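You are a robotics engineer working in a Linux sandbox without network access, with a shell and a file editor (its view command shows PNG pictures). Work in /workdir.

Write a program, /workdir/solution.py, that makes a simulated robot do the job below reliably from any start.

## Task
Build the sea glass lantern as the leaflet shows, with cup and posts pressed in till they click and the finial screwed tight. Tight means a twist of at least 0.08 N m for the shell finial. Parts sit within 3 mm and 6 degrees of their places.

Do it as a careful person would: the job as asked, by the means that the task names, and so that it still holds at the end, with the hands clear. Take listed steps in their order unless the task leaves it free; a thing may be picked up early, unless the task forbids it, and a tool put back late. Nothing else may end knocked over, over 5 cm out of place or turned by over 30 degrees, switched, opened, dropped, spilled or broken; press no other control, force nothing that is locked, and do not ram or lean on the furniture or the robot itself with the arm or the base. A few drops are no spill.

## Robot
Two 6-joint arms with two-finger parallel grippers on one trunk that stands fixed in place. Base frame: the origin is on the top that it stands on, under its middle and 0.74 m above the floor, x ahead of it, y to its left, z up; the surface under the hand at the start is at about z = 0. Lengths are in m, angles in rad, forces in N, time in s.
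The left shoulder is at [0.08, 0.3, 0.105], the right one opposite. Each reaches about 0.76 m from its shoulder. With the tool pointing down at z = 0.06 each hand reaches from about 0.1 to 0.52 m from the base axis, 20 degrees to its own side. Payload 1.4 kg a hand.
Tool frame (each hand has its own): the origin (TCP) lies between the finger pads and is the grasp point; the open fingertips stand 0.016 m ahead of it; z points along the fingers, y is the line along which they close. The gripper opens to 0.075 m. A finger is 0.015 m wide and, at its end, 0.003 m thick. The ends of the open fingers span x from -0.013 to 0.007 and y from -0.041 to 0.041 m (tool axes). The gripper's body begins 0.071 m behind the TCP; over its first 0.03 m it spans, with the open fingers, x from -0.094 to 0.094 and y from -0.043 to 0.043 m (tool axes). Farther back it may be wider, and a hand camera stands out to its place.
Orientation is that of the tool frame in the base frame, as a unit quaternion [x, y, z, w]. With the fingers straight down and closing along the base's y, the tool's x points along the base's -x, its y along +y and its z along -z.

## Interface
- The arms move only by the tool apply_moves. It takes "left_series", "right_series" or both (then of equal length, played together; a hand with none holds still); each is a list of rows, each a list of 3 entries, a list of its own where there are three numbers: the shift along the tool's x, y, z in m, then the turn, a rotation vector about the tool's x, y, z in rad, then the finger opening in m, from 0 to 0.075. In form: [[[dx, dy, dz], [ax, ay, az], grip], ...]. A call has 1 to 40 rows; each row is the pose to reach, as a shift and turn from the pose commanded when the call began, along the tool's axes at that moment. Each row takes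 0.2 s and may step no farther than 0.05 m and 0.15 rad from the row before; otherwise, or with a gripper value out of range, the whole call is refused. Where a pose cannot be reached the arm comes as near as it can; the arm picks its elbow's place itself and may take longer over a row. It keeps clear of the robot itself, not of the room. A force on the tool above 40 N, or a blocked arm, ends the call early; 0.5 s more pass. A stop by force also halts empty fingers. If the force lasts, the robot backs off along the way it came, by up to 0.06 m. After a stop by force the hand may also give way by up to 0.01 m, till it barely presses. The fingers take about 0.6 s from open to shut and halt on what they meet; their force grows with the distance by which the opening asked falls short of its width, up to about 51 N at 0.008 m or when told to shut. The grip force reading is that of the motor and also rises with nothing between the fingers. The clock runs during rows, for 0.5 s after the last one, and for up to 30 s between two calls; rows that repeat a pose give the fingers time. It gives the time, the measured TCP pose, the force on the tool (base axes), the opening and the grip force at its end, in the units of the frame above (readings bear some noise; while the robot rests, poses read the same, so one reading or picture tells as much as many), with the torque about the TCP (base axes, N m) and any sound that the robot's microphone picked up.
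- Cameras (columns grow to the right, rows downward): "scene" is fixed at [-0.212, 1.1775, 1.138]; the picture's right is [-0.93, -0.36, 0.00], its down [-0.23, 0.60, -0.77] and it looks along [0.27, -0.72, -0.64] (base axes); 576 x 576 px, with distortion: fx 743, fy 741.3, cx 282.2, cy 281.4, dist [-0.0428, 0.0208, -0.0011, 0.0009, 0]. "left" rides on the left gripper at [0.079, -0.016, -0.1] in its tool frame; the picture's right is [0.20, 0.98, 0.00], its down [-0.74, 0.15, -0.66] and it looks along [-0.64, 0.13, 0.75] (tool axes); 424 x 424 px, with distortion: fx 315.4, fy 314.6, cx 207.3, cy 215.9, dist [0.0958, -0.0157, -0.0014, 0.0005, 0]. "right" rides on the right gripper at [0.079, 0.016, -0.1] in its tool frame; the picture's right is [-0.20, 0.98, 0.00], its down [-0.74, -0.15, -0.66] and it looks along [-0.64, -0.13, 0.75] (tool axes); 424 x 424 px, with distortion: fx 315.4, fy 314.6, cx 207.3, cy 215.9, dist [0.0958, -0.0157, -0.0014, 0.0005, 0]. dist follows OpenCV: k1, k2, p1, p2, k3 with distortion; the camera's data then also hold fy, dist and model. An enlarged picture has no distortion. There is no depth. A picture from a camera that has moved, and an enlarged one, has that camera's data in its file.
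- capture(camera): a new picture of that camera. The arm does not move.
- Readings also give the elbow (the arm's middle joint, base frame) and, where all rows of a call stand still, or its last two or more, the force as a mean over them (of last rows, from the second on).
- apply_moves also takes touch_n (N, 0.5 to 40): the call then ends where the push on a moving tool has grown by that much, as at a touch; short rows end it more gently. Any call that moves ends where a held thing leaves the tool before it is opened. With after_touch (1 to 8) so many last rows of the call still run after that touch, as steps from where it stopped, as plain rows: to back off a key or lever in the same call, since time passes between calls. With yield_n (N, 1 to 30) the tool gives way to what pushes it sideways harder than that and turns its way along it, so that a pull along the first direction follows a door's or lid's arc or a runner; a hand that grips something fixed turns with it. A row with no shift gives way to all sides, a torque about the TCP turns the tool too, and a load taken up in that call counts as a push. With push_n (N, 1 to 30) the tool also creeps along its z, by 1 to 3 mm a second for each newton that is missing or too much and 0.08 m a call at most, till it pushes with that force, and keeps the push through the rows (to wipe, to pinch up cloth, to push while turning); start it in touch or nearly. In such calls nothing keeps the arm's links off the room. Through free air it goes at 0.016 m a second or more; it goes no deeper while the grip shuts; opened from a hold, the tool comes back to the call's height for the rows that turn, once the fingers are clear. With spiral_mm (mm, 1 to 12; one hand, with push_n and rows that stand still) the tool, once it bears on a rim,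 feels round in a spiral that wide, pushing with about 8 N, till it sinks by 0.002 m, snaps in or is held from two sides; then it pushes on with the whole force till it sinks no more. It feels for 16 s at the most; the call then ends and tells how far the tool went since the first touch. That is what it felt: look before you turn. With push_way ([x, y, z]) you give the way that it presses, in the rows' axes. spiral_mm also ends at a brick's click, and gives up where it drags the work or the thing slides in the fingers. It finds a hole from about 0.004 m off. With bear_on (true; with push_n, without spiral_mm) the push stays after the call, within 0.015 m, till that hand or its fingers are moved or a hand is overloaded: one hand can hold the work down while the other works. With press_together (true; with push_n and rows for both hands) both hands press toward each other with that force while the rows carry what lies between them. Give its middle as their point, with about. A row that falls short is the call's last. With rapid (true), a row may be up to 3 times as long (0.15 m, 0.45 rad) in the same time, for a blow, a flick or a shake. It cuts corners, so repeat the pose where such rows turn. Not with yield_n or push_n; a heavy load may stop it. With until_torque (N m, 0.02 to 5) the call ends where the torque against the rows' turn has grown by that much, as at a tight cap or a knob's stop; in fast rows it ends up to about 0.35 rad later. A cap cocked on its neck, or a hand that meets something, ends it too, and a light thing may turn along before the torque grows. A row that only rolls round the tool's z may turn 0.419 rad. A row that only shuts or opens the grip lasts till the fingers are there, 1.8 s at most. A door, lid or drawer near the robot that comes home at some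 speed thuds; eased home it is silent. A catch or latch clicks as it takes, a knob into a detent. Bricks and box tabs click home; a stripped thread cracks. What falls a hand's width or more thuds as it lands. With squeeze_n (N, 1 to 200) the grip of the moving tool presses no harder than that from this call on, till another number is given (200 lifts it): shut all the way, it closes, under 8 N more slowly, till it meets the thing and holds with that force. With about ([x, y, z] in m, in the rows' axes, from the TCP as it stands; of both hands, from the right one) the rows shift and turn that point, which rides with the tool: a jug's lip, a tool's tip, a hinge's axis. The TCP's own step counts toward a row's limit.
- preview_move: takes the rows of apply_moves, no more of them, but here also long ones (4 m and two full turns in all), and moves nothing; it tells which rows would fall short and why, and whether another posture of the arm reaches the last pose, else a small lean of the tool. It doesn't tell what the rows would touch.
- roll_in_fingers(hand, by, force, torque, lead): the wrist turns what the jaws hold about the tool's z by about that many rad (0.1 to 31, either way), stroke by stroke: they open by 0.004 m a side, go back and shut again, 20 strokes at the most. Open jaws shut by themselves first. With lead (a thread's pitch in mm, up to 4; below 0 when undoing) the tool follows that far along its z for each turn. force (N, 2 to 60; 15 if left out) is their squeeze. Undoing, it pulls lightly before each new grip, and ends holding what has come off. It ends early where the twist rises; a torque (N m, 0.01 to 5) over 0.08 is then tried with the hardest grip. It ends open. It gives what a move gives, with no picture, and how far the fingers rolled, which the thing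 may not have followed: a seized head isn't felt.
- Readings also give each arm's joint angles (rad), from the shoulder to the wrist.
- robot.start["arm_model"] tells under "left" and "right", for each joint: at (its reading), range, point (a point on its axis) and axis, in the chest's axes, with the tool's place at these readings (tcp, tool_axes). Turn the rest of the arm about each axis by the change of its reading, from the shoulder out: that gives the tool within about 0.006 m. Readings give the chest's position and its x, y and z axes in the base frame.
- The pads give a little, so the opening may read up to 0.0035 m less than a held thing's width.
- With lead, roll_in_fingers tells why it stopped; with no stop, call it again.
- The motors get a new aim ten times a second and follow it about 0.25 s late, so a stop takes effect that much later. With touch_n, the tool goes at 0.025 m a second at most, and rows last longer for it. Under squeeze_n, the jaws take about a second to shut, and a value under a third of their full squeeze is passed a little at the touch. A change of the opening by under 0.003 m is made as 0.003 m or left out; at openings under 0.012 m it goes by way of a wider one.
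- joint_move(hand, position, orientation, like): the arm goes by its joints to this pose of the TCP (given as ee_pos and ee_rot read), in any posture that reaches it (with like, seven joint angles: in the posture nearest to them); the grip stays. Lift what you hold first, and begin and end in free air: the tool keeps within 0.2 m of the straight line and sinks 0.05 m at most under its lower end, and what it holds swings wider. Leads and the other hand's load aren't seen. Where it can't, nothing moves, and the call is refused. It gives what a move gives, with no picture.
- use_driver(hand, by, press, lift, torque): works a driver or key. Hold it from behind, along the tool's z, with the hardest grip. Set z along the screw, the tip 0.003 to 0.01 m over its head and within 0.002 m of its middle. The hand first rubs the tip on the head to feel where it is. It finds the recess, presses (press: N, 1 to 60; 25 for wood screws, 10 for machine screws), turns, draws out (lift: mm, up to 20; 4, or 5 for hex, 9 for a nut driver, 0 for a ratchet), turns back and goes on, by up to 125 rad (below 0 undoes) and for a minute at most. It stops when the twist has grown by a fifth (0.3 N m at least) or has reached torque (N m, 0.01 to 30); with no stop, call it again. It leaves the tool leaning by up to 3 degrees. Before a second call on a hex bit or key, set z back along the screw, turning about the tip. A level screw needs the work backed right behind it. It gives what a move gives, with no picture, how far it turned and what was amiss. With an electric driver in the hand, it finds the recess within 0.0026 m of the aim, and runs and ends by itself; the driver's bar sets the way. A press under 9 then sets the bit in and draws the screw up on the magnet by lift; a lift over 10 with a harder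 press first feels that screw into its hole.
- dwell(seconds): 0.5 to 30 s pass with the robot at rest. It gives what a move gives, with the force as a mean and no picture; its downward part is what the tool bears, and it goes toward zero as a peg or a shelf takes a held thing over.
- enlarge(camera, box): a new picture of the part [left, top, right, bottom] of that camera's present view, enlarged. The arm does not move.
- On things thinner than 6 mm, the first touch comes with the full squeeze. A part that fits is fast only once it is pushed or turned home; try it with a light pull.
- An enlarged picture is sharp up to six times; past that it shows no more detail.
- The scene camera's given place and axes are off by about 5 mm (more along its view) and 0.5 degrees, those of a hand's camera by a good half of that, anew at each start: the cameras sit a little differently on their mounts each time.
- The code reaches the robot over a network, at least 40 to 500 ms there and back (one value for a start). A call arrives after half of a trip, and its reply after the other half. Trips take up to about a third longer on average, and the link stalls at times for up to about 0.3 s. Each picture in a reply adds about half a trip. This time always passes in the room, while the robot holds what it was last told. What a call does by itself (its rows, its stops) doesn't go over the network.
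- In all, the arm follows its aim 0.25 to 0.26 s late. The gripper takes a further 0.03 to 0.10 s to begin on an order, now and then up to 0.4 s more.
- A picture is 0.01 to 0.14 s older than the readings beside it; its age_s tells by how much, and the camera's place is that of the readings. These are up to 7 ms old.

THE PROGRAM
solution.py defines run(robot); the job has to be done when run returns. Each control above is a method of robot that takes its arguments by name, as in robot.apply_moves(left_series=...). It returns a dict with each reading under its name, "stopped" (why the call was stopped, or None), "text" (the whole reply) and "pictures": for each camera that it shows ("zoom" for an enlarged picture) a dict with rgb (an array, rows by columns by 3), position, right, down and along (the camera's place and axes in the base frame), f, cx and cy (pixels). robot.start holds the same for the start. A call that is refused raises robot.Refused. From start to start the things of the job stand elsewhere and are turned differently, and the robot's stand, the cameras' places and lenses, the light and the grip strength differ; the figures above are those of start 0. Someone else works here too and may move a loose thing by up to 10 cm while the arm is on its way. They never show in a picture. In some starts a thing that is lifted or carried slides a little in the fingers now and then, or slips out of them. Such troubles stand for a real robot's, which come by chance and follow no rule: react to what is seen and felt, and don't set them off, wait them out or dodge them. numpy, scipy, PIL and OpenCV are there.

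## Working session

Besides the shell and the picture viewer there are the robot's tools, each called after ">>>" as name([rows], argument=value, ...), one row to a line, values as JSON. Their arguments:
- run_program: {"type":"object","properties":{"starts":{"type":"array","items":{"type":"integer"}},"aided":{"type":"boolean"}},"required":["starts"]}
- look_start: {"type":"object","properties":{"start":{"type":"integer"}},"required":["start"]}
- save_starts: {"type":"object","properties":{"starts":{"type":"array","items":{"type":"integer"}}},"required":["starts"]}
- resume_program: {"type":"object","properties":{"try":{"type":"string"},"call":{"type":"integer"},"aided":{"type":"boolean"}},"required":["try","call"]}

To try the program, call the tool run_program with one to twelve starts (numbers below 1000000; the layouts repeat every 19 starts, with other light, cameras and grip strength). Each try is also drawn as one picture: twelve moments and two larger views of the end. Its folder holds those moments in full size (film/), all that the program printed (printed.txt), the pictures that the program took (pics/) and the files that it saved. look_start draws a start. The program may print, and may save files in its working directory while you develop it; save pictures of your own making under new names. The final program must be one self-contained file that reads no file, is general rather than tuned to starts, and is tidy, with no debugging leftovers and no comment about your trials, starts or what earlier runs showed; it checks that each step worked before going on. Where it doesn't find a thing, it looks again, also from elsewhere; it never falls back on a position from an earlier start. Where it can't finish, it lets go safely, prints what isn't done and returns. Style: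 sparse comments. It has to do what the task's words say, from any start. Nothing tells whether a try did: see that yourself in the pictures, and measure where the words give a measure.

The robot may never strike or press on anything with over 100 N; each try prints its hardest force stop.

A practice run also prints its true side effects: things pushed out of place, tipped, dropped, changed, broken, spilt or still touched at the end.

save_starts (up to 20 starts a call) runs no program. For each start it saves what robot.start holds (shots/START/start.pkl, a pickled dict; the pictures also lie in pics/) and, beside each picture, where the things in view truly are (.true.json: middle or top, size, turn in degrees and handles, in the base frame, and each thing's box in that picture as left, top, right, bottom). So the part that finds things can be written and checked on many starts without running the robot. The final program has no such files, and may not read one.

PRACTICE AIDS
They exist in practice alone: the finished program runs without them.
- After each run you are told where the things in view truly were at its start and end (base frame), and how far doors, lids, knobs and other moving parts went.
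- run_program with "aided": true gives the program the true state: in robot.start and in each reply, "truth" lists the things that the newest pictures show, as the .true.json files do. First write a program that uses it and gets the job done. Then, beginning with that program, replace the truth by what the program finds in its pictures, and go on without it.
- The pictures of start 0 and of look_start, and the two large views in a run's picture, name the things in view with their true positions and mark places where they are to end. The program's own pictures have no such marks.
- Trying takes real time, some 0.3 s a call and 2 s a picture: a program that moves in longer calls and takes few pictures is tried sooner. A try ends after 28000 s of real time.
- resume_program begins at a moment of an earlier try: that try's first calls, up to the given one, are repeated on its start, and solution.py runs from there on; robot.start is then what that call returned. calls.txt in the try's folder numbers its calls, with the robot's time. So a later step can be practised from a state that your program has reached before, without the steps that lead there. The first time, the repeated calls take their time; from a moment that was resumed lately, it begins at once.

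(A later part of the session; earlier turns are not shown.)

```bash
cd /workdir && cat src/e_plan.py src/f_rig.py
```

```text
# ---------------------------------------------------------------- keeping clear

FAR = 0.05
JOINT_COST = np.array([1.5, 1.5, 1.2, 0.8, 0.7, 0.5])


class Failed(Exception):
    """A step could not be done."""


class NoWay(Failed):
    """An arm cannot get where it should."""


class NotFound(Failed):
    """A thing was looked for in vain."""


class Astray(Failed):
    """A thing is not where it was thought to be."""

    def __init__(self, body):
        super().__init__(f'the {body} was not where it should be')
        self.body = body


def other(hand):
    return HANDS[hand == 'left']


def home(hand):
    return AS_READ[hand].solve(pose(FOOT[hand] + (0.2, 0, 0.27), down_tool(0, 0.75)))


def line(A, B, count):
    step = difference(B, A)
    return np.array([nudged(A, step * share) for share in np.linspace(0, 1, count)])


def joint_line(a, b, gap=0.05):
    return np.linspace(a, b, int(np.abs((b - a) * JOINT_COST).max() / gap) + 2)


class Room:
    """All that one hand, with what it holds, has to keep clear of."""

    def __init__(self, world, hand, gap=None, skip=(), balls=None):
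        self.arm, self.wall = world.arm(hand), world.wall
        self.gap = world.gap[hand] if gap is None else gap
        # What has not been found yet may be anywhere.
        self.floor = max([-0.003] + [world.height(body) for body in world.missing() + world.unchecked() if body.kind != 'leaflet'])
        self.front = FRONT_WALL if world.all('leaflet')[0].anchor is not None else FRONT_WALL - 0.23
        held = [body for body in world.children(hand) if body not in skip]
        self.load = np.vstack([np.zeros((0, 3))] + [apply(world.local(body), body.shape.skin[:120]) for body in held])
        self.things = [(body.shape, inverse(world.pose(body))) for body in world.things()
                       if body not in skip and body.parent != hand]
        balls = world.balls(other(hand)) if balls is None else balls
        self.balls = np.vstack([POLE, np.reshape(balls, (-1, 4)) + (0, 0, 0, 0.012), np.r_[FOOT[other(hand)] + SHOULDER[2] * UP, 0.067]])
        self.guard = np.vstack([guard_balls(hand, self.gap) + (0, 0, 0, 0.005), np.c_[self.load, np.full(len(self.load), 0.015)]])
        self.tree = cKDTree(self.balls[:, :3])

    def clearance(self, q):
        """For each posture, the least distance to anything, up to FAR."""
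        q = np.reshape(q, (-1, 6))
        points, radii = arm_balls(self.arm, q, self.gap)
        points = np.concatenate([points[:, UPPER_ARM_BALLS - 2:], apply(self.arm.forward(q), self.load)], 1)
        radii = np.r_[(radii + np.clip(0.25 * (radii - 0.012), 0, 0.008))[UPPER_ARM_BALLS - 2:], np.zeros(len(self.load))]
        gaps = np.minimum(np.minimum(points[..., 2] - self.floor, self.front - points[..., 0]), points[..., 1] - self.wall)
        for shape, back in self.things:
            near = np.linalg.norm(points - apply(inverse(back), shape.middle), axis=-1) < shape.radius + radii + FAR
            if near.any():
                gaps[near] = np.minimum(gaps[near], shape.distance(apply(back, points[near])))
        distances, nearest = self.tree.query(points, 4, distance_upper_bound=0.15)
        gaps = np.minimum(gaps, (distances - np.r_[self.balls[:, 3], 0][nearest]).min(-1)) - radii
        return np.minimum(np.minimum(gaps.min(1), guard_distance(self.arm.hand, q - self.arm.offsets, self.guard)), FAR)

    def path(self, start, goal, margin=0.02):
        """Corners of a free way through joint space."""
        ends = np.minimum(self.clearance([start, goal]) - 0.003, margin)

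        def free(a, b):
            qs = joint_line(a, b)
            need = np.full(len(qs), margin)
            for end, least in zip((start, goal), ends):
                need = np.minimum(need, least + 0.06 * np.abs((qs - end) * JOINT_COST).max(1))
            return all((self.clearance(qs[k::3]) >= need[k::3]).all() for k in range(min(3, len(qs))))

        random = np.random.default_rng(1)
        nodes, verdicts = np.array([start, goal]), {}
        for scatter in (0, 0.001, 0.15, 0.3, 0.5, 0.8):
            if scatter:
                extra = start + (goal - start) * random.choice([0, 0.5, 1], (60, 1)) + random.normal(0, scatter, (60, 6)) / JOINT_COST
                extra[:, 1] -= scatter * random.uniform(0, 2, 60)
                if scatter < 0.1:
                    extra = np.array([start + (goal - start) * share - (0, rise, 0, 0, 0, 0) for share in (0, 0.5, 1) for rise in (0.1, 0.2, 0.35, 0.6)])
                extra = np.clip(extra, self.arm.low + 0.1, self.arm.high - 0.1)
                extra = extra[self.arm.reach(self.arm.forward(extra))[1] > 0]
                nodes = np.vstack([nodes, extra[self.clearance(extra) > margin + 0.005][:25]])
            costs = np.linalg.norm((nodes[:, None] - nodes) * JOINT_COST, axis=2) + 0.15
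            for _ in range(40):
                for (i, j), verdict in verdicts.items():
                    costs[i, j] = costs[j, i] = costs[i, j] if verdict else 0
                before = dijkstra(costs, indices=1, return_predecessors=True)[1]
                if before[0] < 0:
                    break
                way = [0]
                while way[-1] != 1:
                    way.append(before[way[-1]])
                for step in zip(way, way[1:]):
                    if step not in verdicts:
                        verdicts[step] = free(*nodes[list(step)])
                    if not verdicts[step]:
                        break
                else:
                    return nodes[way]
        if margin > 0.012:
            return self.path(start, goal, 0.012)
        raise NoWay(f'the {self.arm.hand} arm found no free way')


# ---------------------------------------------------------------- where to look from

def looking_along(direction, roll):
    z = unit(direction)
    x = unit(np.cross((0.01, 1.0, 0.02), z))
    return np.stack([x, np.cross(z, x), z], -1) @ axis_turn(2, roll)


def vantages(world, hand, target, distances, heights, random, count=4000):
    """Postures and camera places from which the target shows in the part of the picture that the fingers leave free."""
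    azimuth, height = random.uniform(-math.pi, math.pi, count), random.uniform(*heights, count) * DEGREE
    away = np.c_[np.cos(azimuth) * np.cos(height), np.sin(azimuth) * np.cos(height), np.sin(height)]
    ray = np.c_[random.uniform(-0.2, 0.2, count), random.uniform(-0.42, -0.25, count), np.ones(count)]
    R = looking_along(-away, random.uniform(-math.pi, math.pi, count)) @ np.swapaxes(looking_along(ray, 0.0), 1, 2)
    eyes = target + away * random.uniform(*distances, (count, 1))
    q, room = world.arm(hand).reach(pose(eyes, R) @ inverse(world.local(world.cameras[hand])))
    return q[room > 0.06], eyes[room > 0.06]


# ---------------------------------------------------------------- grasps

STANDOFF = 0.065
Grasp = collections.namedtuple('Grasp', 'hand tool skew goal postures')


def pinch(heading, tilt, point, tips=None):
    """A tool pose at a point; with tips, at the height where the fingers' lowest corner lies at that level."""
    z = point[2] if tips is None else tips + 0.016 * math.cos(tilt) + 0.007 * abs(math.sin(tilt))
    return pose((point[0], point[1], z), down_tool(heading, tilt))


def crosswise(height, depths, headings, cost=0.0):
    """Grasps across a thing's axis from these sides, with the fingertips that far past it."""
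    return [(pinch(h, t, (0, 0, height)) @ flat_pose(0, 0, depth - 0.016, flip), cost + 0.5 * abs(t - 1.0) + 60 * (depths[0] - depth))
            for h in headings for t in np.arange(20, 161, 5) * DEGREE for depth in depths for flip in (0, math.pi)]


def grasps_of(kind):
    """Tool poses in the thing's frame, each with what it costs."""
    sides, around = np.arange(4) * math.pi / 2, np.arange(24) * math.pi / 12
    tilts = np.arange(0, 46, 5) * DEGREE
    either_way = np.r_[tilts, -tilts[2:7:2]]
    if kind == 'post':
        return ([(pinch(h, t, (0, 0, z)), t + 8 * abs(z - 0.097)) for h in sides for t in tilts for z in (0.097, 0.085)]
                + crosswise(0.095, (0.006, 0.003), sides, 2.0))
    if kind == 'pane':
        return [(pinch(h, t, (0.03 * max(t - 0.45, 0) * math.cos(h), 0, z)), 0.5 * t + 8 * abs(z - 0.08)) for h in sides[::2]
                for t in tilts + 0.1 for z in (0.087, 0.08, 0.073) if t < 0.7 + 20 * (z - 0.073)]
    if kind == 'frame':
        return [(flat_pose(0, 0, 0, side) @ pinch(h, t, (0, 0.0501), 0.001), max(t, -3 * t)) for side in sides for h in sides[::2] for t in either_way]
    if kind == 'base':
        return [(flat_pose(0, 0, 0, side) @ pinch(h, 0, (x - 0.003 * math.cos(h), 0.0643), 0.019), 0) for side in sides for h in sides[::2] for x in (-PITCH, PITCH)]
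    if kind == 'roof':
        return [(pinch(h, t, (-0.01 * math.sin(t) * math.cos(h), -0.01 * math.sin(t) * math.sin(h)), 0.032), max(t, -3 * t))
                for h in sides for t in either_way]
    if kind == 'finial':
        return crosswise(0.017, (0.008, 0.004), around) + crosswise(0.023, (0.008,), around, 0.2) + crosswise(0.008, (0.008,), around, 0.5)
    tips = {'cup': 0.005, 'candle': 0.019}[kind]
    upright = [(pinch(h, t, (-0.007 * math.sin(t) * math.cos(h), -0.007 * math.sin(t) * math.sin(h)), tips), max(t, -3 * t))
               for h in around for t in either_way]
    return upright + (crosswise(0.035, (0.011,), around, 2.0) if kind == 'candle' else crosswise(0.013, (0.004,), around, 2.0))


# Width between the fingers, opening on the way, squeeze, the lift that frees it, and the height over its seat where it enters.
Handling = collections.namedtuple('Handling', 'width opening squeeze lift entry')
HANDLING = {'base': Handling(0.0115, 0.026, 200, 0.0, 0.0), 'cup': Handling(0.047, 0.072, 40, 0.03, 0.007),
            'candle': Handling(0.04, 0.068, 18, 0.03, 0.013), 'post': Handling(0.02, 0.036, 200, 0.032, 0.014),
            'pane': Handling(0.003, 0.02, 200, 0.03, 0.11), 'frame': Handling(0.022, 0.042, 200, 0.03, 0.01),
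            'roof': Handling(0.034, 0.058, 200, 0.03, 0.008), 'finial': Handling(0.028, 0.042, 25, 0.03, 0.008)}
GRASPS = {kind: [np.array(column) for column in zip(*grasps_of(kind))] for kind in HANDLING}
HOVER = 0.018


def backed_off(T, by=STANDOFF):
    return T @ pose((0, 0, -by))


def variants(shape, T):
    """The poses in which a shape looks the same as in T."""
    return T[..., None, :, :] @ pose(R=axis_turn(2, np.arange(0, 2 * math.pi - 0.01, shape.period or math.pi / 12)))


def stations(T, rise):
    """Tool poses at a grasp or release: backed off, there, and lifted."""
    return np.stack([backed_off(T), T, shifted(T, rise * UP)], -3)


def comfort(q, room):
    """The cost of postures: near limits, or with a wrist that is turned far."""
    wrist = 0.2 * q[..., 1, 4] ** 4 + 0.05 * q[..., 1, 5] ** 2
    stretch = 0.4 * np.maximum(q[..., 1, 1] - 0.6, 0)
    return np.where(room.min(-1) > 0, 3 * np.maximum(0.12 - room.min(-1), 0) + wrist + stretch, np.inf)


def rated(arm, tools, handling, rise):
    """Postures for the stations of tool poses, and their cost; it has no end where the hand would meet the table."""
    corners = np.array([(0.0, handling.opening / 2, 0.016), (-0.094, 0.043, -0.06), (0.1, 0.02, -0.09)])
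    above = apply(tools, np.vstack([corners, corners * (1, -1, 1)]))[..., 2].min(-1) > 0.001
    # High up, the wrist turns freely only with the camera under the hand.
    above &= (tools[..., 2, 0] < 0.1) | (tools[..., 2, 3] < 0.1)
    q, cost = np.zeros(above.shape + (3, 6)), np.full(above.shape, np.inf)
    q[above], room = arm.reach(stations(tools[above], rise))
    cost[above] = comfort(q[above], room)
    return q, cost


def ease(world, kind, start, goals):
    """For each row of goals, the least cost of taking a thing from start to one of them, judged by reach alone."""
    handling, (tools, costs) = HANDLING[kind], GRASPS[kind]
    least = np.full(goals.shape[:-3], np.inf)
    for arm in map(world.arm, HANDS):
        cost = costs + rated(arm, start @ tools, handling, handling.lift)[1]
        good = np.argsort(cost)[:min(32, np.isfinite(cost).sum())]
        if len(good):
            cost = cost[good] + rated(arm, goals[..., None, :, :] @ tools[good], handling, handling.entry + HOVER)[1]
            least = np.minimum(least, cost.min((-1, -2)))
    return least


def skewed(shape, T, by):
    """The pose T, turned about the upright through the shape's middle."""
    middle = apply(T, shape.middle)
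    return pose(middle, axis_turn(2, by)) @ shifted(T, -middle)


def plan_grasp(world, body, goals, start=None, hover=None, spare=0.0, skew=0.0):
    """The best way to take the body from where it is and to leave it at one of the goals, or None."""
    held = body.parent in HANDS and start is None
    start = world.pose(body) if start is None else start
    handling = HANDLING[body.kind]
    tools, costs = (inverse(world.local(body))[None], 0) if held else GRASPS[body.kind]
    options, found = [], {}
    for hand in [body.parent] if held else HANDS:
        arm = world.arm(hand)
        picks, cost = rated(arm, skewed(body.shape, start, skew) @ tools, handling, handling.lift)
        cost = np.zeros(1) if held else costs + cost
        for tried in body.grasps:
            cost += 0.3 * (hand == tried.hand) * (np.linalg.norm(tools[:, :3, :3] - tried.tool[:3, :3], axis=(1, 2)) < 0.5)
        good = np.flatnonzero(np.isfinite(cost))
        if not held:
            good = good[guard_distance(hand, picks[good, 1] - arm.offsets, guard_balls(hand, handling.opening)) > 0]
        places, more = rated(arm, goals @ tools[good, None], handling, handling.entry + HOVER if hover is None else hover)
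        cost = cost[good, None] + more
        options += [(cost[i, j], hand, good[i], j, picks[good[i]], places[i, j]) for i, j in np.argwhere(np.isfinite(cost))]
    rooms = {hand: Room(world, hand, handling.opening, [body], ()) for hand in HANDS}

    def tightness(key, hand, q, spare=0.0):
        if key not in found:
            clear = rooms[hand].clearance(np.vstack([np.linspace(q[0], q[1], 4), q[2]])).min() - spare
            found[key] = np.inf if clear < (0.0015 if body.kind != 'base' else -0.009) else 60 * max(0.006 - clear, 0)
        return found[key]

    best, best_cost = None, np.inf
    for cost, hand, i, j, pick, place in sorted(options, key=lambda option: option[0]):
        if cost >= best_cost or len(found) > 600:
            break
        cost += 0 if held else tightness((hand, i), hand, pick)
        cost += tightness((hand, i, j), hand, place, spare) if cost < best_cost else 0
        if cost < best_cost:
            best, best_cost = Grasp(hand, tools[i], skew, j, place if held else pick), cost
    return best


# ---------------------------------------------------------------- driving the robot

OPEN = 0.075
STIFFNESS = np.array([80.0, 80.0, 80.0, 10.0, 10.0, 10.0])
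FRICTION_LAG = np.array([0.0045, 0.007, 0.008, 0.0065, 0.0065, 0.0055])


class Rig:
    """Moves the arms in true joint angles and keeps the world up to date."""

    def __init__(self, robot):
        self.robot, self.world, self.reply = robot, World(robot.start), robot.start
        self.aim = dict(self.world.q)
        self.grip = {hand: OPEN for hand in HANDS}
        self.bias = {hand: np.zeros(6) for hand in HANDS}
        self.lenses = {camera: Picture(camera, data) for camera, data in robot.start['pictures'].items()}
        self.clicked, self.adrift = False, {hand: False for hand in HANDS}

    def send(self, hand, aims, grips=None, **options):
        """Command these joint readings, a row each. Gives why the call was stopped, or None."""
        arm, grips = AS_READ[hand], [self.grip[hand]] * len(aims) if grips is None else grips
        rows, last = [], self.aim[hand]
        for aim, grip in zip(aims, grips):
            step = difference(arm.forward(aim), arm.forward(last))
            parts = int(max(np.linalg.norm(step[:3]) / 0.042, np.linalg.norm(step[3:]) / 0.13)) + 1
            rows += [(part, grip) for part in np.linspace(last, aim, parts + 1)[1:]]
            last = aim
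        for first in range(0, len(rows), 40):
            chunk = rows[first:first + 40]
            steps = inverse(arm.forward(self.aim[hand])) @ arm.forward([aim for aim, _ in chunk])
            series = [[T[:3, 3].tolist(), turn_vector(T[:3, :3]).tolist(), float(grip)] for T, (_, grip) in zip(steps, chunk)]
            self.reply = self.robot.apply_moves(**{hand + '_series': series}, **options)
            cut = self.reply['stopped'] or ('out of reach' if 'out of reach' in self.reply['text'] else None)
            q = joint_reading(self.reply, hand)
            way = [aim - chunk[-1][0] + q for aim, _ in chunk] if len(chunk) > 6 and not cut else ()
            self.world.note_joints(hand, q, way)
            self.world.note_joints(other(hand), joint_reading(self.reply, other(hand)))
            self.world.gap = {h: self.reply[h + '_finger_gap'] for h in HANDS}
            self.aim[hand], self.grip[hand] = q if cut else chunk[-1][0], chunk[-1][1]
            self.clicked |= 'click' in self.reply['text'] or 'snap' in self.reply['text']
            self.adrift[hand] = self.adrift[hand] or cut == 'out of reach'
            trace_call(self, hand, cut, options)  # DEBUG
            for body in self.world.children(hand):
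                if self.grip[hand] == 0 and not self.holds(hand, body):
                    raise Astray(body)
            if cut:
                return cut
        return None

    def holds(self, hand, body):
        width = HANDLING[body.kind].width
        return max(width - 0.006, 0.0008) < self.world.gap[hand] < width + 0.006 and 'left the tool' not in (self.reply.get('stopped') or '')

    def follow(self, hand, path, pace=1.0, **options):
        """Go smoothly along true joint angles, leading each joint by the lag that its friction causes."""
        path = np.asarray(path) - self.world.joint_errors(hand, path)
        path = np.vstack([self.world.q[hand]] + [joint_line(a, b)[1:] for a, b in zip([self.world.q[hand], *path], path)])
        tools = AS_READ[hand].forward(path)
        turns = np.linalg.norm(np.diff(tools[:, :3, :3], axis=0), axis=(1, 2)) / math.sqrt(2)
        lengths = np.max([np.linalg.norm(np.diff(tools[:, :3, 3], axis=0), axis=1) / 0.04, turns / 0.12,
                          np.abs(np.diff(path, axis=0)).max(1) / 0.15], 0) / pace
        reached = np.r_[0, np.cumsum(lengths + 1e-9)]
        speeds = np.arange(1, int(reached[-1]) + 4)
        speeds = np.minimum(np.minimum(speeds, speeds[::-1]), 3.0)
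        rows = np.array([np.interp(np.cumsum(speeds) / speeds.sum() * reached[-1], reached, joint) for joint in path.T]).T
        lead, aims = self.aim[hand] - self.world.q[hand] - self.bias[hand], []
        for before, row in zip([path[0], *rows], rows):
            lead = np.clip(lead + 4 * (row - before), -FRICTION_LAG, FRICTION_LAG)
            aims.append(row + lead * (1 + PLAY / FRICTION_LAG) + self.bias[hand])
        cut = self.send(hand, aims + aims[-1:], **options)
        if not cut and reached[-1] * pace > 3:
            self.bias[hand] += 0.25 * np.clip(self.aim[hand] - self.world.q[hand] - lead - self.bias[hand], -0.008, 0.008)
        return cut

    def travel(self, hand, q, pace=1.0, skip=()):
        """Go to a posture by a free way."""
        path = Room(self.world, hand, skip=skip).path(self.world.joints(hand), q)
        cut = self.follow(hand, path[1:], pace)
        if self.adrift[hand] and not cut:
            self.anchor(hand)
        return cut

    def anchor(self, hand):
        """After a row fell short the commanded pose is unknown; a move by the joints sets it again."""
        T, angles = AS_READ[hand].forward(self.aim[hand]), self.reply[hand + '_joint angles']
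        try:
            self.reply = self.robot.joint_move(hand=hand, position=T[:3, 3].tolist(), like=angles,
                                               orientation=Rotation.from_matrix(T[:3, :3]).as_quat().tolist())
        except self.robot.Refused:
            return
        self.adrift[hand] = False
        self.world.note_joints(hand, joint_reading(self.reply, hand))
        note('   anchored', (self.aim[hand] - self.world.q[hand]) * 1000)  # DEBUG

    def slide(self, hand, T, pace=0.4, **options):
        """Move the tool in a straight line."""
        here = self.world.pose(hand)
        step = difference(T, here)
        count = int(max(np.linalg.norm(step[:3]) / 0.01, np.linalg.norm(step[3:]) / 0.05)) + 2
        return self.follow(hand, self.world.arm(hand).solve(line(here, T, count)[1:]), pace, **options)

    def creep(self, hand, T):
        """A short move by the readings. A joint that goes on the same way keeps the lead that it has."""
        world = self.world
        miss = world.arm(hand).solve(T) - world.joints(hand)
        way = np.sign(miss)
        lead = np.clip((self.aim[hand] - world.q[hand] - self.bias[hand]) * way, FRICTION_LAG, 3 * FRICTION_LAG)
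        aim = world.q[hand] + miss + way * (lead + PLAY) + world.play[hand] + self.bias[hand]
        aim = np.where(np.abs(miss) > 0.0012, aim, self.aim[hand])
        return self.send(hand, [(aim + self.aim[hand]) / 2, aim, aim])

    def nudge(self, hand, T, centre=(0, 0, 0), within=0.0006, tries=7):
        """Correct small misses of the tool pose; they count at the centre, given in the tool's frame."""
        for count in range(tries):
            if np.linalg.norm((apply(T, centre) - apply(self.world.pose(hand), centre)) * (1, 1, 0.3)) < within + 0.0001 * count:
                return
            self.creep(hand, T)

    def lean(self, hand, rest, point, start, end):
        """From the aim rest, push straight down at a point with a force that goes from start to end."""
        give = -self.world.arm(hand).jacobian(self.world.joints(hand), point)[2] / STIFFNESS
        forces = np.r_[np.linspace(start, end, int(abs(end - start) / 4) + 2)[1:], end]
        return self.send(hand, rest + give * forces[:, None])

    def relax(self, hand):
        self.send(hand, np.linspace(self.aim[hand], self.world.q[hand] + self.bias[hand], 4)[1:])

    def set_grip(self, hand, opening, **options):
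        self.send(hand, [self.aim[hand]] * 2, [opening] * 2, **options)
        return self.world.gap[hand]

    def picture(self, camera, points=None, margin=0.01):
        """A new picture: the whole view, or an enlargement that just holds the points."""
        lens, data = self.lenses[camera], None
        if points is not None:
            eye = self.world.pose(self.world.cameras[camera])
            pixels = np.clip(lens.pixels(eye, points), 0, lens.size - 1)
            pad = margin * lens.f / np.linalg.norm(np.mean(points, 0) - eye[:3, 3])
            half = max(np.ptp(pixels, axis=0).max() / 2 + pad, lens.size[0] / 12)
            if half < 0.42 * lens.size[0]:
                middle = np.clip((pixels.min(0) + pixels.max(0)) / 2, half, lens.size - half)
                data = self.robot.enlarge(camera=camera, box=np.r_[middle - half, middle + half].tolist())['pictures']['zoom']
        if data is None:
            data = self.robot.capture(camera=camera)['pictures'][camera]
        picture = Picture(camera, data)
        trace_picture(self, picture, data)  # DEBUG
        return picture
```

```bash
cd /workdir && cat src/h_work.py src/h_zfind.py
```

```text
# ---------------------------------------------------------------- handling things

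BUMPED = spread(0.008, 0, 0, 5)
SLIDING = np.array([0.0015, 0.0002, 0.0015, 0.005, 0.04, 0.005])
SET_DOWN = spread(0.003, 0.0003, 0.3, 3)


class Worker:
    """Looks at things, takes them and sets them down."""

    def __init__(self, robot):
        self.rig = Rig(robot)
        self.world, self.random = self.rig.world, np.random.default_rng(0)

    def known(self, kind):
        return [body for body in self.world.things() if body.kind == kind]

    def corners(self, bodies):
        return np.vstack([apply(self.world.pose(body), body.shape.corners) for body in bodies])

    def see(self, picture, bodies):
        """Fit a group of bodies to a picture. It may have been shifted a little on the table or in the fingers."""
        world, root = self.world, bodies[0]
        seen = observe(world, picture, bodies)
        if seen is not None:  # DEBUG
            note('   see', picture.number, picture.camera, '%s %.2f n%d s%.0f' % world.last, 'OK' if seen else 'NO')  # DEBUG
        if seen is False and root.root is root:
            P = world.P.copy()
            if root.parent in HANDS:
                world.doubt(root, 4 * SLIDING, np.eye(4))
            else:
                world.doubt(root, BUMPED, flat_pose(*world.pose(root)[:3, 3]))
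            seen = bool(observe(world, picture, bodies, 0.8, 90))
            world.P = world.P if seen else P
            note('   again', '%s %.2f n%d s%.0f' % world.last, seen)  # DEBUG
        return seen

    def look(self, camera, *groups, points=None, margin=0.012):
        """Take a picture of groups of bodies and fit each group in turn."""
        points = self.corners(sum(groups, [])) if points is None else points
        picture = self.rig.picture(camera, points, margin)
        seen = [self.see(picture, group) for group in groups]
        sketch(self.world, picture, text=str(seen))  # DEBUG
        return seen

    def in_view(self, camera, points, but=()):
        eye, lens = self.world.pose(self.world.cameras[camera]), self.rig.lenses[camera]
        ahead = apply(inverse(eye), points)[:, 2] > 0.05
        return ahead & lens.shows(lens.pixels(eye, points), 10) & ~self.world.hidden(points, camera, eye[:3, 3], but)

    def park(self, hand):
        if np.abs(self.world.joints(hand) - home(hand)).max() > 0.1:
            self.rig.travel(hand, home(hand))

    def swept(self, hand, postures):
        """Balls that fill the arm in all these postures."""
        balls, radii = arm_balls(self.world.arm(hand), np.asarray(postures), OPEN)
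        balls = np.c_[balls.reshape(-1, 3), np.tile(radii, len(balls))]
        return balls[balls[:, 3] > 0.005]

    def make_way(self, hand, postures):
        """If the other arm is near these postures, send it home, or farther aside."""
        world, idle, swept = self.world, other(hand), self.swept(hand, postures)
        if Room(world, idle, skip=world.things(), balls=swept).clearance(world.joints(idle))[0] < 0.015:
            outward = 1 if idle == 'left' else -1
            berths = home(idle) + [(outward * swing, -rise, 0, 0, 0, 0) for rise in (0, 0.3, 0.6) for swing in (0, 0.4, 0.8, 1.2)]
            self.rig.travel(idle, berths[np.minimum(Room(world, idle, balls=swept).clearance(berths), 0.025).argmax()])

    def go(self, hand, q, later=()):
        self.make_way(hand, [q, *later])
        try:
            cut = self.rig.travel(hand, q)
        except NoWay:
            self.park(other(hand))
            cut = self.rig.travel(hand, q)
        if cut:
            raise Failed(f'the {hand} arm was stopped on its way')

    def watch(self, hand, points, cost, distances=(0.2, 0.36), heights=(15, 70), balls=None, but=()):
        """Bring a camera to a place that shows the points well; cost rates postures and places."""
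        world = self.world
        q, eyes = vantages(world, hand, np.mean(points, 0), distances, heights, self.random)
        costs = cost(q, eyes) + 0.1 * np.linalg.norm((q - world.joints(hand)) * JOINT_COST, axis=1)
        order = np.argsort(costs)[:200]
        order = order[Room(world, hand, balls=balls).clearance(q[order]) > 0.025][:30] if len(order) else order
        hidden = [world.hidden(points, hand, eyes[k], but, [other(hand)]).mean() for k in order]
        for k in order[np.argsort(costs[order] + 3 * np.array(hidden))][:3]:
            try:
                return not self.rig.travel(hand, q[k])
            except NoWay:
                continue
        return False

    def take(self, body, grasp):
        """Go to the body, look again, grip it and lift it."""
        world, rig, hand, handling = self.world, self.rig, grasp.hand, HANDLING[body.kind]

        def target():
            return skewed(body.shape, world.pose(body), grasp.skew) @ grasp.tool

        note('take', body, hand, 'tilt %.0f' % (tilt_of(target() @ pose(R=DOWN)) / DEGREE), grasp.postures[1], grasp.skew or '')  # DEBUG
        body.grasps.append(grasp)
        rig.grip[hand] = handling.opening
        self.go(hand, grasp.postures[0], grasp.postures)
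        if not self.look(hand, world.family(body.root), points=self.corners([body]), margin=0.03)[0]:
            raise Astray(body)
        stopped = rig.slide(hand, backed_off(target(), 0.03))
        seen = self.look(hand, world.family(body.root), points=self.corners([body]), margin=0.02)[0]
        if stopped or seen is False or rig.slide(hand, target(), 0.3):
            self.withdraw(hand, handling.opening)
            raise Astray(body)
        rig.nudge(hand, target(), within=0.0009, tries=3)
        miss = difference(inverse(target()) @ world.pose(hand), np.eye(4))
        if np.linalg.norm(miss[:3]) < 0.007:
            rig.set_grip(hand, 0.0, squeeze_n=handling.squeeze)
        note('   miss', miss * 1000, 'gap %.1f' % (world.gap[hand] * 1000), rig.reply[hand + '_grasp_force'])  # DEBUG
        if not rig.holds(hand, body):
            self.withdraw(hand, handling.opening)
            raise Astray(body)
        local = inverse(grasp.tool @ nudged(np.eye(4), miss * (1, 0, 1, 0, 1, 0)))
        rise = handling.entry + HOVER if body.root.kind == 'base' else handling.lift
        world.put(body, local, np.array([0.0012, 0.0005, 0.0012, 0.012, 0.03, 0.012]) * (1 + 5 * abs(grasp.skew)), hand, np.eye(4))
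        if handling.lift:
            self.lift(hand, rise)

    def slide_in_reach(self, hand, T, pace=0.4):
        """Move the tool straight toward a pose, as far as the arm reaches."""
        way = line(self.world.pose(hand), T, 8)
        reached = np.cumprod(self.world.arm(hand).reach(way[1:])[1] > 0.01 - LIMIT_ROOM).sum()
        self.rig.slide(hand, way[reached], pace)

    def lift(self, hand, by):
        self.slide_in_reach(hand, shifted(self.world.pose(hand), by * UP), 0.25)

    def withdraw(self, hand, opening):
        self.rig.set_grip(hand, opening)
        self.slide_in_reach(hand, backed_off(self.world.pose(hand)))

    def release(self, body, parent, local, sigmas):
        hand = body.parent
        self.world.put(body, local, sigmas, parent, flat_pose(*local[:3, 3]))
        body.checked = True
        self.withdraw(hand, HANDLING[body.kind].opening)

    def vacant(self, spots, room, but=None, foot=0.05):
        world = self.world
        gaps = [thing.shape.distance(apply(inverse(world.pose(thing)), spots)) for thing in world.things() if thing is not but]
        gaps += [np.linalg.norm(spots - place, axis=1) - foot for place in (*FOOT.values(), POLE[0, :3])]
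        return (np.min(gaps, 0) > room) & world.on_table(spots) & (spots[:, 1] > world.wall)

    def free_spots(self, body):
        """Places on the table with room for the body, the roomy and near ones first."""
        world, here = self.world, self.world.pose(body)[:3, 3] * (1, 1, 0)
        spots = np.vstack([apply(world.pose(body), body.shape.middle) * (1, 1, 0),
                           list(itertools.product(np.arange(0.14, 0.46, 0.04), np.arange(-0.38, 0.39, 0.04), [0]))])
        spots = spots[self.vacant(spots + 0.01 * UP, body.shape.radius + 0.002, body, foot=0.07)]
        cramped, chosen = ~self.vacant(spots + 0.01 * UP, body.shape.radius + 0.02, body, foot=0.12), []
        for spot in spots[np.argsort(np.linalg.norm(spots - here, axis=1) + 0.3 * cramped)]:
            if all(np.linalg.norm(spot - taken) > 0.1 for taken in chosen):
                chosen.append(spot)
        return chosen[:6]

    def set_down(self, body, rest):
        """Put a held body on the table."""
        world, rig, hand = self.world, self.rig, body.parent
        tool = rest @ inverse(world.local(body))
        self.go(hand, world.arm(hand).solve(shifted(tool, 0.03 * UP)))
        world.doubt(body, SLIDING, np.eye(4))
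        self.look(hand, [body])
        tool = rest @ inverse(world.local(body))
        rig.slide(hand, shifted(tool, 0.003 * UP), 0.25)
        rig.creep(hand, shifted(tool, -0.002 * UP))
        self.release(body, None, rest, SET_DOWN)
        if not self.look(hand, [body], margin=0.03)[0]:
            raise Astray(body)

    def relay(self, body, goals):
        """Lay the body down anew, in a pose from which it can be taken to one of the goals."""
        world = self.world
        rests = np.array([flat_pose(*spot, yaw) @ rest for spot in self.free_spots(body) for rest in rests_of(body.kind)[:2]
                          for yaw in np.arange(8) * math.pi / 4]).reshape(-1, 4, 4)
        costs = np.linalg.norm(rests[:, :2, 3] - world.pose(body)[:2, 3], axis=1) + [ease(world, body.kind, rest, goals) for rest in rests]
        rests = rests[np.argsort(costs)[:np.isfinite(costs).sum()]]
        # The closing fingers swing the light finial into line with them, so a tight spot may be reached askew.
        skews = (0.0, 0.15, -0.15, 0.3, -0.3) if body.kind == 'finial' else (0.0,)
        for skew, first in itertools.product(skews, range(0, len(rests), 6)):
            good = [rest for rest in rests[first:first + 6] if plan_grasp(world, body, goals, start=rest)]
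            options = variants(body.shape, np.reshape(good, (-1, 4, 4))).reshape(-1, 4, 4)
            grasp = good and plan_grasp(world, body, options, skew=skew)
            if grasp:
                note('relay', body, options[grasp.goal][:3, 3], options[grasp.goal][:3, 2])  # DEBUG
                if body.parent not in HANDS:
                    self.take(body, grasp)
                return self.set_down(body, options[grasp.goal])
        raise Failed(f'no arm can take the {body} to its place')


# ---------------------------------------------------------------- finding things

LANDMARKS = ('base', 'roof', 'frame', 'pane block', 'post block')
VIEWS = 45
SPOTS = np.array(list(itertools.product(np.arange(0.02, 0.66, 0.04), np.arange(-0.54, 0.45, 0.04), [0.02])))


class Finder(Worker):
    """Searches the table with all cameras."""

    def shown(self, camera, family):
        return self.in_view(camera, np.vstack([apply(self.world.pose(body), body.shape.skin) for body in family]), family).mean()

    def recognise(self, camera, body, spot, wood):
        """Take a close picture of a spot, and keep the body there if its edges and colours show."""
        world, patch = self.world, PATCHES[body.kind]
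        state = world.x.copy(), world.P.copy()
        picture = self.rig.picture(camera, spot[None], body.shape.radius + patch.reach)
        match(world, picture, body, spot)
        family = world.family(body)
        world.last = ('', 0, 0, 0)  # DEBUG
        seen = observe(world, picture, family, 0.8, 70, each=0.55)
        shown = len(tints_of(world, picture, family)) / sum(len(member.shape.skin) for member in family)
        tint = tints_of(world, picture, family if body.kind in RACKS else [body])
        share = likeness(tint - wood, patch.colours).mean() if len(tint) else 0
        good = seen and shown > (0.5 if body.kind == 'leaflet' else 0.35) and (share > 0.25 or (body.lost_at is not None and body.kind in RACKS))
        note('   candidate', picture.number, camera, body.kind.replace(' ', '_'), '%.3f %.3f' % tuple(apply(world.pose(body), body.shape.middle)[:2]), '%.2f n %d s %.0f' % world.last[1:], 'colour %.2f shown %.2f' % (share, shown), good)  # DEBUG
        sketch(world, picture, family, '%s %s' % (body.kind, good))  # DEBUG
        if not good:
            world.x, world.P = state
            world.forget(body)
        body.checked = bool(good) and body.kind == 'leaflet'
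        return good

    def check(self, picture, body):
        """Fit a thing on the table to a picture, or to a closer one. Forget it if it is not there."""
        world, camera, family = self.world, picture.camera, self.world.family(body)
        seen = observe(world, picture, family, 0.8, 110, each=0.55) if body.kind in LANDMARKS else None
        if seen is not None:  # DEBUG
            note('   see', picture.number, picture.camera, '%s %.2f n%d s%.0f' % world.last, 'OK' if seen else 'NO')  # DEBUG
        clear = self.shown(camera, family) > 0.72
        if clear and (seen is False or (seen is None and camera != 'scene' and not body.checked)):
            picture = self.rig.picture(camera, self.corners(family), 0.03)
            seen = observe(world, picture, family, 0.72, 40, each=0.5)
            note('   closer', picture.number, picture.camera, '%s %.2f n%d s%.0f' % world.last, 'OK' if seen else 'NO')  # DEBUG
            sketch(world, picture, family, str(seen))  # DEBUG
            if seen is False and (body.kind not in RACKS or world.children(body)):
                note('   forget', body)  # DEBUG
                world.lose(body)
        if seen:
            body.checked |= clear and camera != 'scene'
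            if body.kind == 'candle' and body.checked and tilt_of(world.pose(body)) > 1:
                body.checked = right_way_round(world, picture, body)
            for pane in world.children(body):
                pane.blueness += (tints_of(world, picture, [pane])[:, 1] - WOOD[1] - 0.15).sum()

    def search(self, camera):
        """Take a picture, check the known things in it and look for all that is missing."""
        world, picture = self.world, self.rig.picture(camera)
        for body in world.things():
            if body.parent is None:
                self.check(picture, body)
        edge = table_edge(world, picture)
        note('   edge', picture.number, camera, edge)  # DEBUG
        world.wall = edge or world.wall
        scan = Scan(world, picture) if world.missing() else None
        for body in world.missing():
            spots = list(scan.patches(body.kind, 2))
            if body.lost_at is not None and self.in_view(camera, body.lost_at[None] + 0.01 * UP)[0]:
                spots.append(body.lost_at + PATCHES[body.kind].height * UP)
            if any(self.recognise(camera, body, spot, scan.wood) for spot in spots):
                scan.blank_known()
        sketch(world, picture)  # DEBUG

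    def calibrate(self, hand, views):
        """Look at the large things from widely different postures, which shows the arm's errors."""
        world, visited = self.world, [self.world.joints(hand)]
        for k in range(views):
            near = sorted((body for body in world.things() if body.kind in LANDMARKS),
                          key=lambda body: (body.kind != 'base', body.kind in RACKS, np.linalg.norm(world.pose(body)[:3, 3] - FOOT[hand])))
            if not near:
                break
            body = near[k % 3 == 2 and len(near) > 1]

            def sameness(q, eyes):
                return 2 * np.linalg.norm(eyes - world.pose(body)[:3, 3], axis=1) - np.linalg.norm(q[:, None] - visited, axis=2).min(1)

            if self.watch(hand, self.corners([body]), sameness, (0.22, 0.42), (30, 85), but=[body]):
                visited.append(world.joints(hand))
                before = world.pose(hand)  # DEBUG
                self.search(hand)
                note('calibrate', hand, difference(world.pose(hand), before) * 1000)  # DEBUG
        self.park(hand)

    def explore(self, done):
        """Look at doubtful things, and over the table from where things were lost, till done says so."""
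        world = self.world
        lost = [body.lost_at for body in world.missing() if body.lost_at is not None]
        distances = np.linalg.norm(SPOTS - (lost[0] if lost else (0.3, -0.1, 0)), axis=1)
        worth = 1 / (1 + (distances / (0.1 if lost else 0.4)) ** 2)
        close = np.linalg.norm(SPOTS[:, None] - SPOTS, axis=2) < 0.1
        self.search('scene')
        for count in range(VIEWS):
            if done():
                return
            if world.unchecked() and (count % 3 < 2 or not world.missing()):
                family = world.family(self.random.choice(world.unchecked()))
                points = self.corners(family)
            else:
                spots = close[np.argmax(close @ (worth * self.vacant(SPOTS, 0.02)))]
                family, points = (), SPOTS[spots]
                worth[spots] *= 0.4
            middle = points.mean(0)
            nearer = HANDS[int(middle[1] < self.random.normal(0, 0.1))]
            for hand in sorted((nearer, other(nearer)), key=lambda hand: len(world.children(hand))):
                self.park(other(hand))
                if self.watch(hand, points, lambda q, eyes: 0.5 - 0.5 * unit(eyes - middle)[:, 2], (0.3, 0.5), (35, 90), but=family):
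                    note('explore', hand, middle, [str(body) for body in world.missing()], [str(body) for body in world.unchecked()])  # DEBUG
                    self.search(hand)
                    worth[self.in_view(hand, SPOTS)] *= 0.6
                    break
        for body in world.unchecked():
            body.checked = True
        if self.wanted():
            raise NotFound('not found: ' + ', '.join(map(str, self.wanted())))

    def wanted(self):
        return [body for body in self.world.missing() if body.kind != 'leaflet']

    def survey(self):
        world, rig = self.world, self.rig
        for hand in HANDS:
            rig.slide(hand, shifted(world.pose(hand), (-0.04, 0, 0.035)))
            rig.follow(hand, [home(hand)])
        self.explore(lambda: any(body.kind in LANDMARKS for body in world.things()))
        for hand in HANDS:
            self.calibrate(hand, 6)
        self.explore(lambda: not world.missing() + world.unchecked())
```

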